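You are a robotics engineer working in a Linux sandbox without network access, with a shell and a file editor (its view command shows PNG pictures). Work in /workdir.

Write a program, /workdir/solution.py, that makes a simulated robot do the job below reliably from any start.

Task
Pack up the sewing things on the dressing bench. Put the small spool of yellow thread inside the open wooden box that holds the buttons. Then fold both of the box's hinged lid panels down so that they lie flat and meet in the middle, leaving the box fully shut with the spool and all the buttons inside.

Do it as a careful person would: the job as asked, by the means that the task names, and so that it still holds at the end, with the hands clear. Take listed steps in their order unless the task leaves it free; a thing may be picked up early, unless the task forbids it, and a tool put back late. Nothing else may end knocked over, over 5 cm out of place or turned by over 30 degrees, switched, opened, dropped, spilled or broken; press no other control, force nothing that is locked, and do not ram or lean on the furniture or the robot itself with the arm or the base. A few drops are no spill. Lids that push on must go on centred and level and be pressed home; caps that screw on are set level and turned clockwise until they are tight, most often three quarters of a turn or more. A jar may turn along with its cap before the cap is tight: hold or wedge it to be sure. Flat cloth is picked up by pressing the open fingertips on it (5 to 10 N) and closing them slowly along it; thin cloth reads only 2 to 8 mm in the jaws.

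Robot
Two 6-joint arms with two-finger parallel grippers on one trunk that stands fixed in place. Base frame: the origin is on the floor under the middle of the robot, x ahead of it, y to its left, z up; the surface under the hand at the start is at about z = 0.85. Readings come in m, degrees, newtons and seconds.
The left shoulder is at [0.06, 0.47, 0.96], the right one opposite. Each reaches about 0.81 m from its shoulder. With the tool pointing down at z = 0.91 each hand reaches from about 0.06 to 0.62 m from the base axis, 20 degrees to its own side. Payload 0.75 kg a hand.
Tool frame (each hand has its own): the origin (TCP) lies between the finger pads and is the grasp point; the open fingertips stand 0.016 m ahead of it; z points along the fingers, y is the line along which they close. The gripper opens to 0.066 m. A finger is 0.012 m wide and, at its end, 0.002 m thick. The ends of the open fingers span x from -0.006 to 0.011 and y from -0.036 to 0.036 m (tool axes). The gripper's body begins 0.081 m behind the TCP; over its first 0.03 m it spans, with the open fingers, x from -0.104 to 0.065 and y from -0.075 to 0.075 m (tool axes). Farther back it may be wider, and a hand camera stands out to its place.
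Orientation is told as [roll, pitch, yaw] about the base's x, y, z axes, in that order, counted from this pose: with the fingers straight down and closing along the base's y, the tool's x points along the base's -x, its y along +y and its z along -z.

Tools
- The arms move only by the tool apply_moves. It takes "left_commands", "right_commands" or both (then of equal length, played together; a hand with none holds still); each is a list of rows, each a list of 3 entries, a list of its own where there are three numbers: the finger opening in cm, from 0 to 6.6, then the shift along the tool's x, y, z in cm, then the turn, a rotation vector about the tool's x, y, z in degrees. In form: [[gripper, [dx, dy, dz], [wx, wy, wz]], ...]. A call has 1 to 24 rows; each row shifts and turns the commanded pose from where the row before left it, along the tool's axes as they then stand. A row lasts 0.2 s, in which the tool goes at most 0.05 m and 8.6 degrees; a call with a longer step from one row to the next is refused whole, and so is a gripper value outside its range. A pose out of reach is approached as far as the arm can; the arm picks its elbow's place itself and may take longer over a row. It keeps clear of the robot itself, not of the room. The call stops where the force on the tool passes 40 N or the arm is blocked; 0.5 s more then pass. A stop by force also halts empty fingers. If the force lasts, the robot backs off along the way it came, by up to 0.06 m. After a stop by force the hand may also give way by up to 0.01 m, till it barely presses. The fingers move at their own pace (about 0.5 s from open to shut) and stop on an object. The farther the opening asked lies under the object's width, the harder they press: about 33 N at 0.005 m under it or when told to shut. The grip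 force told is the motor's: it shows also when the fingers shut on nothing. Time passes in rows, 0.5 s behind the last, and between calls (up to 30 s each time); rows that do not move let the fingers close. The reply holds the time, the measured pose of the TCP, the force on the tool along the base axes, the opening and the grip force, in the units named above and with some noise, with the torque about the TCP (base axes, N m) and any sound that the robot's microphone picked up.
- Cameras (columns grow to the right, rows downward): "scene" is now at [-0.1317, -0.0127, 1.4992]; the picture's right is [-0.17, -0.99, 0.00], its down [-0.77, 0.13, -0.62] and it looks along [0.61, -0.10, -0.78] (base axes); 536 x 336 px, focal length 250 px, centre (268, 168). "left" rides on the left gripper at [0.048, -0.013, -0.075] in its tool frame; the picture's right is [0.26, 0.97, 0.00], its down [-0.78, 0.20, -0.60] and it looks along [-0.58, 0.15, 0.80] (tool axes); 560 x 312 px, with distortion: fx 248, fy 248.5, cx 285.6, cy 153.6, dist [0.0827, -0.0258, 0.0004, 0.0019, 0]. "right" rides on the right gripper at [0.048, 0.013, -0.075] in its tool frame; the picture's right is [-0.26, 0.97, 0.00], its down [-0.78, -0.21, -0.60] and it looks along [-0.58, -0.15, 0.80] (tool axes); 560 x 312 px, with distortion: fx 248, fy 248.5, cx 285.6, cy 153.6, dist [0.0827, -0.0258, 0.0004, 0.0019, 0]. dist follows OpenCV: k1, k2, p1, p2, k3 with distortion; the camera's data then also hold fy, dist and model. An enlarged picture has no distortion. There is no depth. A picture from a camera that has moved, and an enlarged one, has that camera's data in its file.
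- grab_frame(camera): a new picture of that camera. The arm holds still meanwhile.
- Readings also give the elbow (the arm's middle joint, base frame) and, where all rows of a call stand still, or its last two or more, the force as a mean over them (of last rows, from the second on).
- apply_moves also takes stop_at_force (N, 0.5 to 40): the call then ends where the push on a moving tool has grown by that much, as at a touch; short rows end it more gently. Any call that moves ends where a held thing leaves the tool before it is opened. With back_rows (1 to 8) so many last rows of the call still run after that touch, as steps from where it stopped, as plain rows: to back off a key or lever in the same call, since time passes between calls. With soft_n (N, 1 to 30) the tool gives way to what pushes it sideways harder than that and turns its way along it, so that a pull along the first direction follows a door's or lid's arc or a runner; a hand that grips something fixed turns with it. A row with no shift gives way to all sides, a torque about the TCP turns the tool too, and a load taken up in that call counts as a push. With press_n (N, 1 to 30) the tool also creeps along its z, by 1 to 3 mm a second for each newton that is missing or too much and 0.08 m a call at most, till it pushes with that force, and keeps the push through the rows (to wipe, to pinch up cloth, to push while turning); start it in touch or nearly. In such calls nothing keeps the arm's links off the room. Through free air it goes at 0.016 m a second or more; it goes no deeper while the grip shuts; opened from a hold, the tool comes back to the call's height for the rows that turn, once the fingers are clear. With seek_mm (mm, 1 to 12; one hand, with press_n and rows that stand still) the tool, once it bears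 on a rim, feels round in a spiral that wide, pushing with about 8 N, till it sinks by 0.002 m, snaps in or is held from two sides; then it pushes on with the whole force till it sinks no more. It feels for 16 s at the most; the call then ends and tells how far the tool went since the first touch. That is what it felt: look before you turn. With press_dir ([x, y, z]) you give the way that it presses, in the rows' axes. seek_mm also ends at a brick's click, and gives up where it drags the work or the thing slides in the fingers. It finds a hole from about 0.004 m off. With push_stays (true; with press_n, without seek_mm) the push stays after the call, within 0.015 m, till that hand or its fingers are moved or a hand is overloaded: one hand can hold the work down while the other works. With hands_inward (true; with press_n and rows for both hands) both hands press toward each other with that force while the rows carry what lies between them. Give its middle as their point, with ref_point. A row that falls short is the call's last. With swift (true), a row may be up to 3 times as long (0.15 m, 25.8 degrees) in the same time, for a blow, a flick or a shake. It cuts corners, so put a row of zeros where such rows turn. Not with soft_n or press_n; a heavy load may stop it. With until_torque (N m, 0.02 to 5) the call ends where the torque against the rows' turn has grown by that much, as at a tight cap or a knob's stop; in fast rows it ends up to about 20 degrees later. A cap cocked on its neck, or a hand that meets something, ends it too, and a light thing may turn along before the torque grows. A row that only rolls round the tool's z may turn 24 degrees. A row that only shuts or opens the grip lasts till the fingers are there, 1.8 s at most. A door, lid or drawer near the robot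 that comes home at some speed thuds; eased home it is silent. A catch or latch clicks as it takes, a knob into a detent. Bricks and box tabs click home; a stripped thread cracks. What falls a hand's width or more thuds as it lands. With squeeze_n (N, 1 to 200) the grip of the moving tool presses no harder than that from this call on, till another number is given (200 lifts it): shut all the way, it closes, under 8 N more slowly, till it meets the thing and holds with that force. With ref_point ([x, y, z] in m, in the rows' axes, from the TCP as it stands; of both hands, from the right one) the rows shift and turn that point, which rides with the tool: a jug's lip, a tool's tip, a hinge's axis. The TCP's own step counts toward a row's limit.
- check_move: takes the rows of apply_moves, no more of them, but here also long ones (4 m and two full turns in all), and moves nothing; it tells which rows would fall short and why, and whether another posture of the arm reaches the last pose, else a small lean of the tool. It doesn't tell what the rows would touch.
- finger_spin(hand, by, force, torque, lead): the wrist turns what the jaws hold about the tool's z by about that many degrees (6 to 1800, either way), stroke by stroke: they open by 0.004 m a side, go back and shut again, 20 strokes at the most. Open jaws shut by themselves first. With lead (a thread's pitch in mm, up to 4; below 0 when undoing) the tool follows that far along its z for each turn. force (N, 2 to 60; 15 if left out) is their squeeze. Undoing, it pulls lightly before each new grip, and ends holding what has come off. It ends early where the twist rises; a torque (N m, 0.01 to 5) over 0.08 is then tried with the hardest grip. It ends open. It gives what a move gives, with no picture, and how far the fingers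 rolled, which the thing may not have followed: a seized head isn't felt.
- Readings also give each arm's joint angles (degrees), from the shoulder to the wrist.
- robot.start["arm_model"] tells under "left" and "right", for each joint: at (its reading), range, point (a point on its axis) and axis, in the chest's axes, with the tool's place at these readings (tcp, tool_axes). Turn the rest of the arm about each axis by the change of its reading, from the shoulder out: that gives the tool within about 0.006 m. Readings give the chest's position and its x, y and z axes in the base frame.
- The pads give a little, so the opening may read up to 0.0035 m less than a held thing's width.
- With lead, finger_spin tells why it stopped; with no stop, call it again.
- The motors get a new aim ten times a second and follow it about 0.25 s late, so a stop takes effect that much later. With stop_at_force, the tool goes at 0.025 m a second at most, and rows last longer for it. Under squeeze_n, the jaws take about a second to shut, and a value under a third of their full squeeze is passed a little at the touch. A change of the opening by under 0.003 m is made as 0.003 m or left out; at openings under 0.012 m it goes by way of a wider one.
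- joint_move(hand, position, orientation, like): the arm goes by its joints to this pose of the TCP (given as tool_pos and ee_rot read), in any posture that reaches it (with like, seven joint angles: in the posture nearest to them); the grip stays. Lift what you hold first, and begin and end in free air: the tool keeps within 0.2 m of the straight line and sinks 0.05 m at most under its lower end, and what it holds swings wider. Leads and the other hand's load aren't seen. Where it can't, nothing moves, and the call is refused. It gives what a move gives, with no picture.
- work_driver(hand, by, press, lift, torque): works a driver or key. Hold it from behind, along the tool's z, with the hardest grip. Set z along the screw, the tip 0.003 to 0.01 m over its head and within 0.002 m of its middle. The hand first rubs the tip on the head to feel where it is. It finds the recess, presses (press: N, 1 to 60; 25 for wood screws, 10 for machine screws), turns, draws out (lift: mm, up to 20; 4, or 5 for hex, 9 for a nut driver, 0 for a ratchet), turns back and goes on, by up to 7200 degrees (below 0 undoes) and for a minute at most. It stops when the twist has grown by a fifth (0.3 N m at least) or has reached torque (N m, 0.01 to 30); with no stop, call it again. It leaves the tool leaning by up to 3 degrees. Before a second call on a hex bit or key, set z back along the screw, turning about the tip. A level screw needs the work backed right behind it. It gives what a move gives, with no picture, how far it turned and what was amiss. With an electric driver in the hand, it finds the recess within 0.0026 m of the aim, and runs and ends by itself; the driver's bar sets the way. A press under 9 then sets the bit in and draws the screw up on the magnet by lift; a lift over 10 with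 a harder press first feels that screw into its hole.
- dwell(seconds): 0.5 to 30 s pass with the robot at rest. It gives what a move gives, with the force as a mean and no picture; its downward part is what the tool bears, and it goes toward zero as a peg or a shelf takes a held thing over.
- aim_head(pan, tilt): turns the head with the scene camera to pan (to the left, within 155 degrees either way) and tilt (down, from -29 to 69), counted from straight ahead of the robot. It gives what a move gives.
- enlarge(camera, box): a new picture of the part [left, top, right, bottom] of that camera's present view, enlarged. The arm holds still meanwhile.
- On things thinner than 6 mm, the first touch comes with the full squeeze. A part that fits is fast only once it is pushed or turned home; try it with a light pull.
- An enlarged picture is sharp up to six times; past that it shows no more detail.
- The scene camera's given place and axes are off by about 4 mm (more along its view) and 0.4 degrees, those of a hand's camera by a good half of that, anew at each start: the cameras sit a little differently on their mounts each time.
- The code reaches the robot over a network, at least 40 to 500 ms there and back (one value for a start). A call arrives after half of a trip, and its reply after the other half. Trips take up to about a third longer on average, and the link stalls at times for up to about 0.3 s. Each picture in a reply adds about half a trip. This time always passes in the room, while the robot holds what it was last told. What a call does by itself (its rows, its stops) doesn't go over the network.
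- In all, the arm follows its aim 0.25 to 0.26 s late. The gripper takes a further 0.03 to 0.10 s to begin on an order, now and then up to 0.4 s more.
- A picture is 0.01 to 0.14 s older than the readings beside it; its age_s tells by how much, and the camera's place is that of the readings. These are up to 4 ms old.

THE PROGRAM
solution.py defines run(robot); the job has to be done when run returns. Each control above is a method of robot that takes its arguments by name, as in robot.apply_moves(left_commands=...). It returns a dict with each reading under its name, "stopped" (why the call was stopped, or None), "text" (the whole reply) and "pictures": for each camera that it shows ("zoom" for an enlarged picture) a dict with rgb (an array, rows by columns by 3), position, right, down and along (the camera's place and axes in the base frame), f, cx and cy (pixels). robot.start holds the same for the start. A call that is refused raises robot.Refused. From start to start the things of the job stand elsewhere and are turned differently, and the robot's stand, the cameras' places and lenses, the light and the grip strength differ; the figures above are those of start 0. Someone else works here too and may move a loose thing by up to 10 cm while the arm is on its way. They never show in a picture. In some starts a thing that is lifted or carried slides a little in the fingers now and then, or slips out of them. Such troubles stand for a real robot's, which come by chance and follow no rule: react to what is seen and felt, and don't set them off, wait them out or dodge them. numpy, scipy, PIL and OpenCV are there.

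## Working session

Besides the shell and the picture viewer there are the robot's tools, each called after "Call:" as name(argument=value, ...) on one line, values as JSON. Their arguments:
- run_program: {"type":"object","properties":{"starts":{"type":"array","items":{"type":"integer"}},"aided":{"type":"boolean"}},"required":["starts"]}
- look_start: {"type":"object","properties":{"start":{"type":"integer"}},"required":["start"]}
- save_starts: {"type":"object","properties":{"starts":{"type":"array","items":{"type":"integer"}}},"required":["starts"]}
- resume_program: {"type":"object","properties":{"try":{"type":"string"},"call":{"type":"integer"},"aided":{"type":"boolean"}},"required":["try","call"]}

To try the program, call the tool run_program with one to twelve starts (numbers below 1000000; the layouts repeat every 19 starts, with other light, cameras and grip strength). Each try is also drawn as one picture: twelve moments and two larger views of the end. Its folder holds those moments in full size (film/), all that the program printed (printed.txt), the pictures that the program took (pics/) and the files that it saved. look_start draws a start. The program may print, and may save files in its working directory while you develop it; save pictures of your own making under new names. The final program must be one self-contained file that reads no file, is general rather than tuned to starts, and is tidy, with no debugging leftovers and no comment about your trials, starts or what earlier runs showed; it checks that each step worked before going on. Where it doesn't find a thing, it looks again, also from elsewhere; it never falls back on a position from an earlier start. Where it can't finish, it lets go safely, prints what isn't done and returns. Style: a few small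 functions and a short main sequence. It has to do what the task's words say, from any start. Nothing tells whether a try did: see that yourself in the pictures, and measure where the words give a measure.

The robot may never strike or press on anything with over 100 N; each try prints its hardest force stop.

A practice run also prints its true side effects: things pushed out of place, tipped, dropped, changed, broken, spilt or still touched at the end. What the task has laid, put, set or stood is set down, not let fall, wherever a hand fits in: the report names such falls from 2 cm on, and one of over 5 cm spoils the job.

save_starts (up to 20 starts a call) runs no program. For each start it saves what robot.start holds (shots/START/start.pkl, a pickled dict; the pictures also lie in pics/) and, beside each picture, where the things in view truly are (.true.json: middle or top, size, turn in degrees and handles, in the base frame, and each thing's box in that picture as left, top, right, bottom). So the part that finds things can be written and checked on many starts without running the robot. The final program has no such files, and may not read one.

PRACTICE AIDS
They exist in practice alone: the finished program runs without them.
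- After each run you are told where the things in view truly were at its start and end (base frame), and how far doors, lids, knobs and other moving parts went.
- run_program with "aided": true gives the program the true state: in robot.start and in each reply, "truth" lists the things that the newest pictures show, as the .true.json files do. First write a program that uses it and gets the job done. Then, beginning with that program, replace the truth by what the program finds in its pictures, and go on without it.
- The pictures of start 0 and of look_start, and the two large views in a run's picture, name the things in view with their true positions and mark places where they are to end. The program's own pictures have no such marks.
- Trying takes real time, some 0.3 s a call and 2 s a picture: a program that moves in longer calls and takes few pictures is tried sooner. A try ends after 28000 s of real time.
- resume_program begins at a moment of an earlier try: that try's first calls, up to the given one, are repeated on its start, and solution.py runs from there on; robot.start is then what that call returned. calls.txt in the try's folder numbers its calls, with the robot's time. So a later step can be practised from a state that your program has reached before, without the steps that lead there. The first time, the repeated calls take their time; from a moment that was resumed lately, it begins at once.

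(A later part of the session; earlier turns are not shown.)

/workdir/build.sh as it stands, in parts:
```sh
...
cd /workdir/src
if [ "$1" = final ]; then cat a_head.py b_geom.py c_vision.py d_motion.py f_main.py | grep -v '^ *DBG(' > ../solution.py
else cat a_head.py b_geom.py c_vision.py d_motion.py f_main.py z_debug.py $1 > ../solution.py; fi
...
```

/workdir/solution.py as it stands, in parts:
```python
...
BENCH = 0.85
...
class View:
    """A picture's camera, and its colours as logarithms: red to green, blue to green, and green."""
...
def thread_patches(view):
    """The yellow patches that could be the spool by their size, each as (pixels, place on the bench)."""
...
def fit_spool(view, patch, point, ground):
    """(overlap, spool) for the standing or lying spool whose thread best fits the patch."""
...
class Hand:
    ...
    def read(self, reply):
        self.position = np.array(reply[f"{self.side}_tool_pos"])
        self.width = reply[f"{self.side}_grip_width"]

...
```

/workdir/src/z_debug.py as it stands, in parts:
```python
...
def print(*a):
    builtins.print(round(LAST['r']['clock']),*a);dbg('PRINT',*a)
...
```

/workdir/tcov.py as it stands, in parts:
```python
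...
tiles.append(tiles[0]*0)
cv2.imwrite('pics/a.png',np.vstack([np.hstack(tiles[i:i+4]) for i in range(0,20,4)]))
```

View /workdir/pics/sheet.png

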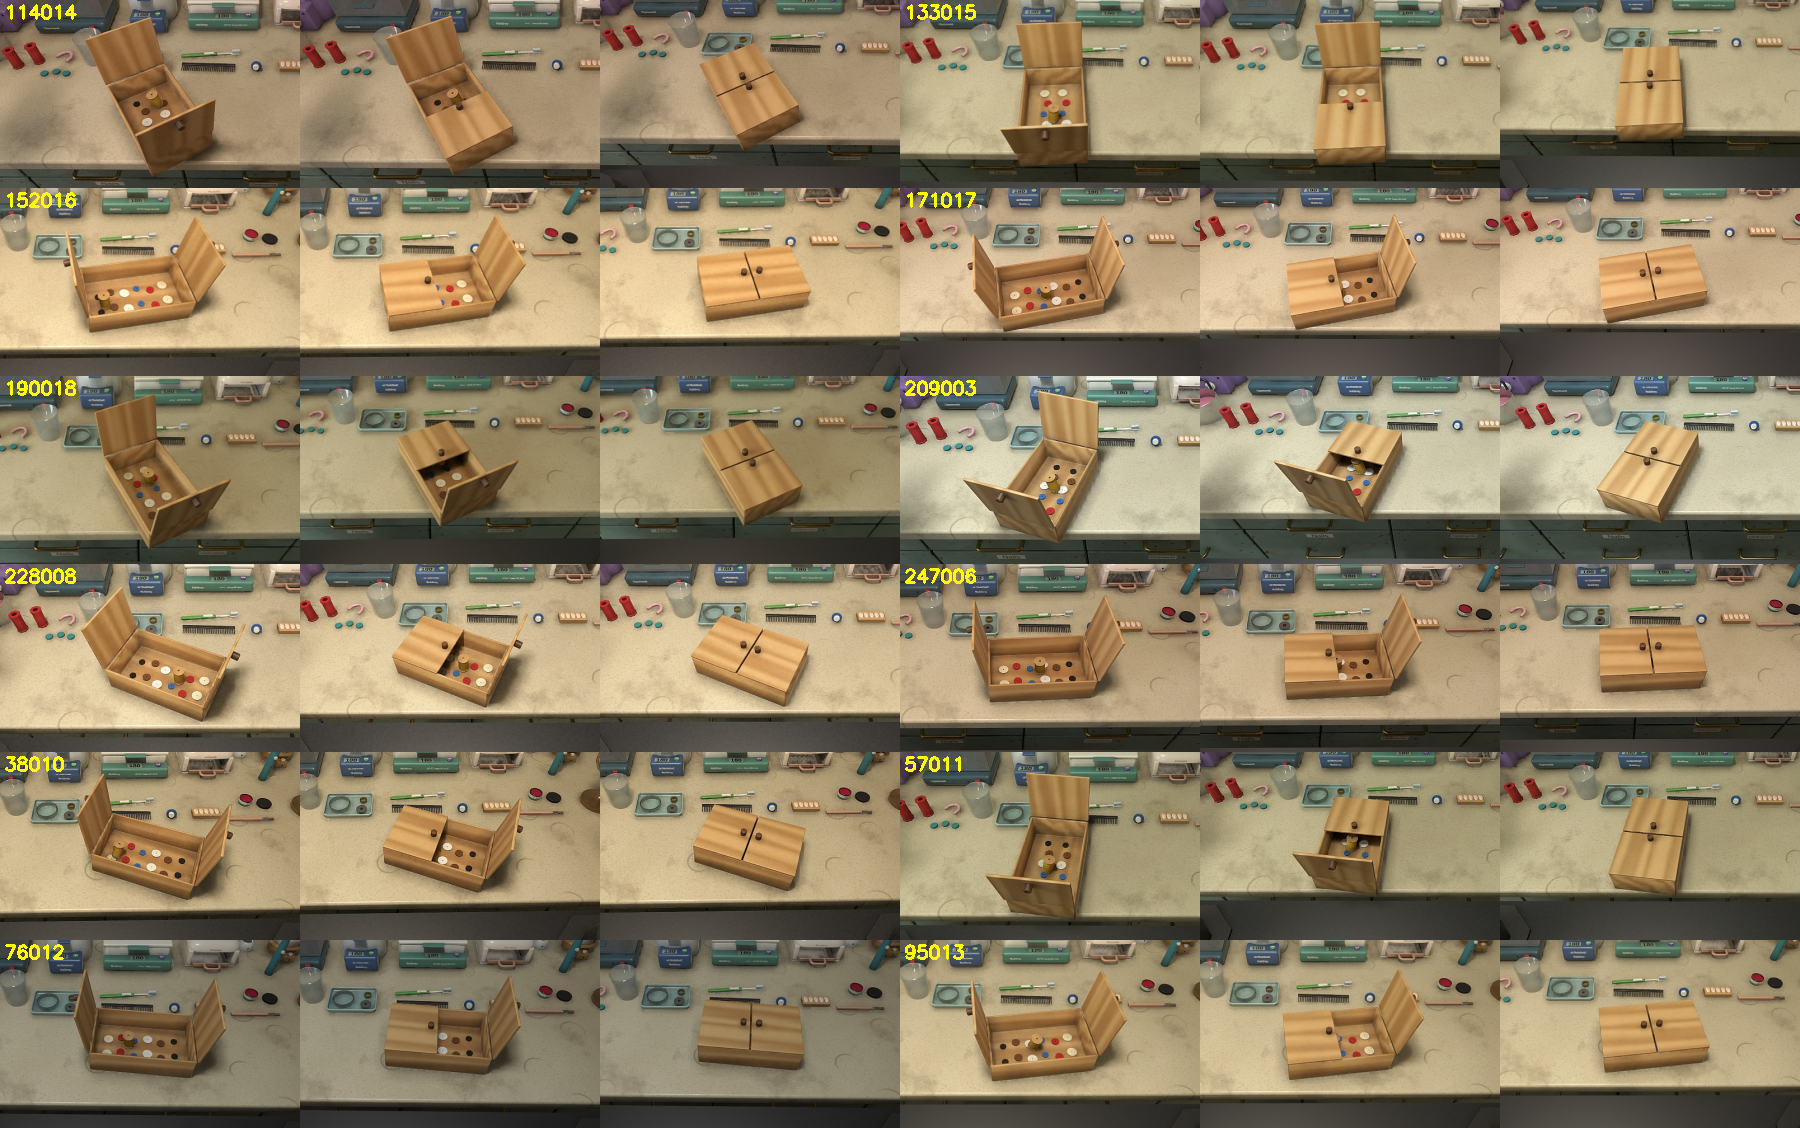

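```bash
cd /workdir; cmp solution.py final_v1.py && echo unchanged; python3 - <<'E'
import glob,json,cv2,numpy as np
exec(open('solution.py').read())
rows=[]
for s in (114014,209003,228008):
    P=sorted(glob.glob(f'runs/020_start{s}/pics/*.png'))[3:];print(s);ims=[]
    for p in P[:20]:
        j=json.load(open(p[:-3]+'json'));im=cv2.imread(p)
        pic={k:(np.array(v) if isinstance(v,list) else v) for k,v in j.items()};pic['rgb']=im[...,::-1]
        if 'scene' in p: continue
        try:
            v=View(pic);out=[]
            for patch,pt in list(thread_patches(v))[:1]:
                o,sp=fit_spool(v,patch,pt,BENCH);out=(round(float(o),2),sp.centre.round(3).tolist(),sp.axis.round(1).tolist())
        except Exception as e: out=repr(e),list(j)
        print('  ',p[-13:],out)
        if 'zoom' not in p or (out and out[0]>0.7):
            t=cv2.resize(im,(280,160));cv2.putText(t,f'{s} {p[-13:-4]}',(3,14),0,0.45,(0,255,255),1);ims.append(t)
    ims=(ims+[ims[0]*0]*6)[:6];rows.append(np.hstack(ims))
cv2.imwrite('pics/a.png',np.vstack(rows))
E
```

```text
unchanged
114014
   /005_zoom.png (0.0, [0.212, -0.08, 0.873], [0.0, 0.0, 1.0])
   /007_zoom.png (0.97, [0.399, -0.266, 0.875], [0.0, 0.0, 1.0])
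   012_right.png (0.94, [0.376, -0.174, 0.878], [0.0, 0.0, 1.0])
   /017_zoom.png (0.0, [0.212, -0.083, 0.872], [0.0, 0.0, 1.0])
   022_right.png (0.95, [0.362, -0.177, 0.874], [0.0, 0.0, 1.0])
   024_right.png (0.95, [0.364, -0.183, 0.876], [0.0, 0.0, 1.0])
   059_right.png (0.93, [0.429, -0.05, 0.871], [0.0, 0.0, 1.0])
   /064_zoom.png (0.0, [0.212, -0.074, 0.873], [0.0, 0.0, 1.0])
   /066_zoom.png (0.96, [0.441, -0.06, 0.874], [0.0, 0.0, 1.0])
   /074_left.png (0.96, [0.424, -0.044, 0.878], [0.0, 0.0, 1.0])
   /078_left.png (0.96, [0.426, -0.043, 0.876], [0.0, 0.0, 1.0])
   /099_left.png (0.92, [0.408, 0.21, 0.877], [0.0, 0.0, 1.0])
209003
   /005_zoom.png (0.0, [0.239, -0.092, 0.864], [0.7, 0.7, 0.0])
   /007_zoom.png (0.96, [0.412, -0.286, 0.872], [0.0, 0.0, 1.0])
   012_right.png (0.0, [0.391, -0.23, 0.875], [0.0, 0.0, 1.0])
   /017_zoom.png (0.0, [0.239, -0.09, 0.864], [0.6, 0.8, 0.0])
   /019_zoom.png (0.96, [0.396, -0.227, 0.875], [0.0, 0.0, 1.0])
   024_right.png (0.93, [0.386, -0.233, 0.876], [0.0, 0.0, 1.0])
   026_right.png (0.94, [0.39, -0.237, 0.874], [0.0, 0.0, 1.0])
   053_right.png (0.91, [0.372, 0.025, 0.879], [0.0, 0.0, 1.0])
   /058_zoom.png (0.0, [0.239, -0.09, 0.865], [0.7, 0.7, 0.0])
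   /060_zoom.png (0.96, [0.382, 0.035, 0.873], [0.0, 0.0, 1.0])
   /068_left.png (0.91, [0.374, 0.033, 0.876], [0.0, 0.0, 1.0])
   /072_left.png (0.93, [0.374, 0.032, 0.878], [0.0, 0.0, 1.0])
228008
   /006_zoom.png (0.94, [0.306, -0.174, 0.873], [0.0, 0.0, 1.0])
   /008_zoom.png (0.94, [0.303, -0.172, 0.875], [0.0, 0.0, 1.0])
   013_right.png (0.95, [0.344, -0.199, 0.872], [0.0, 0.0, 1.0])
   /019_zoom.png (0.93, [0.383, -0.215, 0.87], [0.0, 0.0, 1.0])
   025_right.png (0.95, [0.37, -0.215, 0.875], [0.0, 0.0, 1.0])
   /030_zoom.png (0.95, [0.38, -0.214, 0.872], [0.0, 0.0, 1.0])
   036_right.png (0.92, [0.371, -0.215, 0.875], [0.0, 0.0, 1.0])
   038_right.png (0.95, [0.37, -0.213, 0.873], [0.0, 0.0, 1.0])
   063_right.png (0.88, [0.333, 0.015, 0.877], [0.0, 0.0, 1.0])
   /068_zoom.png (0.9, [0.341, 0.023, 0.872], [0.0, 0.0, 1.0])
   /097_zoom.png (0.9, [0.344, 0.022, 0.868], [0.0, 0.0, 1.0])
```

View /workdir/pics/a.png

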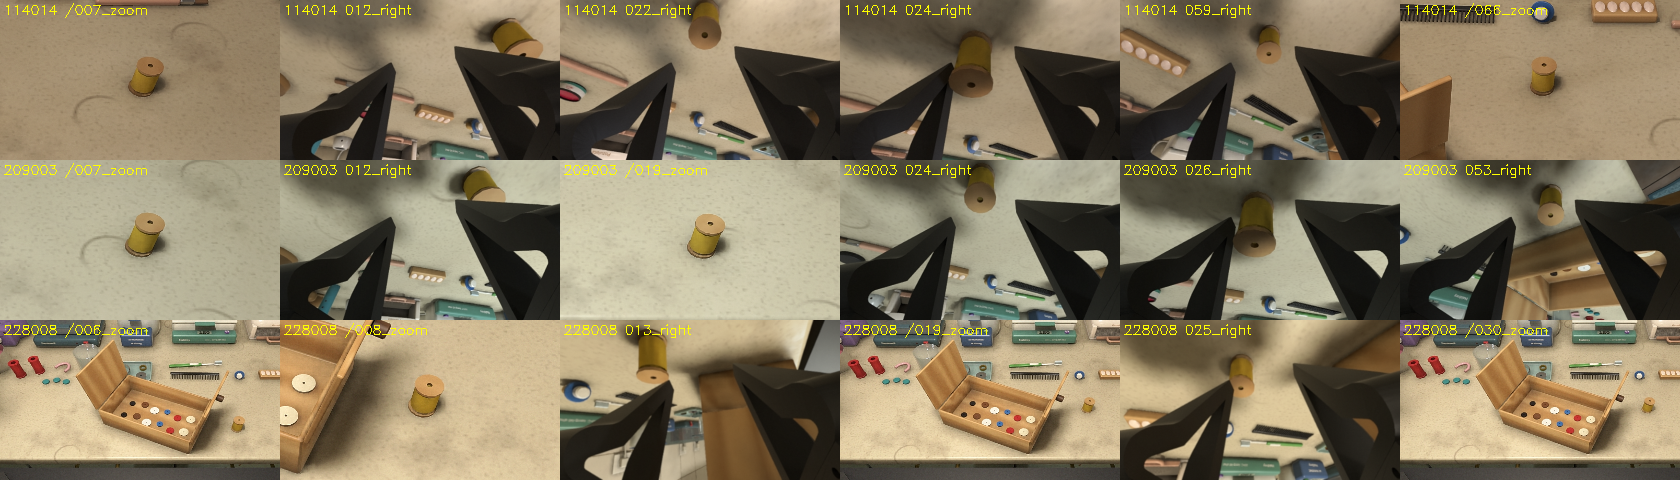

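```bash
cd /workdir && cmp solution.py final_v1.py && echo same && wc -l solution.py && python3 -c "import ast;ast.parse(open('solution.py').read());print('parses')" && grep -nE "open\(|pickle|truth|imwrite|\.save\(|np\.load|DEBUG" solution.py; tail -45 solution.py
```

```text
same
786 solution.py
parses


def shut_box(scene, hands):
    """One go at a lid. True once both have been felt to lie flat and are seen to."""
    view = scene.survey()
    if not any(scene.box.lids):
        lid = scene.raised_lid(view)
        if lid is None:
            return True
        scene.box = with_lid(scene.box, lid, LID_OPEN)
    side, lid, way = plan_lids(scene.box)
    fold_lid(scene, hands[side], lid, way)
    return False


def clear_hands(scene, hands):
    for hand in hands.values():
        for _ in range(3):
            with suppress(Trouble):
                hand.withdraw(scene.box)
                break


def keep_at(step, tries, scene, hands):
    """Repeat a step, each time with the hands out of the way, until it reports success."""
    for _ in range(tries):
        try:
            if step(scene, hands):
                return True
        except (Trouble, scene.robot.Refused) as trouble:
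            print(f"Starting over: {trouble}.")
        finally:
            clear_hands(scene, hands)
    return False


def run(robot):
    scene, hands = Scene(robot), {side: Hand(robot, side) for side in SHOULDER}
    clear_hands(scene, hands)
    if not keep_at(pack_spool, 10, scene, hands):
        print("Not done: the spool is not in the box, and the lids are left open.")
    elif not keep_at(shut_box, 7, scene, hands):
        print("Not done: the spool is in the box, but the lids do not both lie flat.")
    else:
        print("Done: the spool is in the box and both lids are shut.")
```

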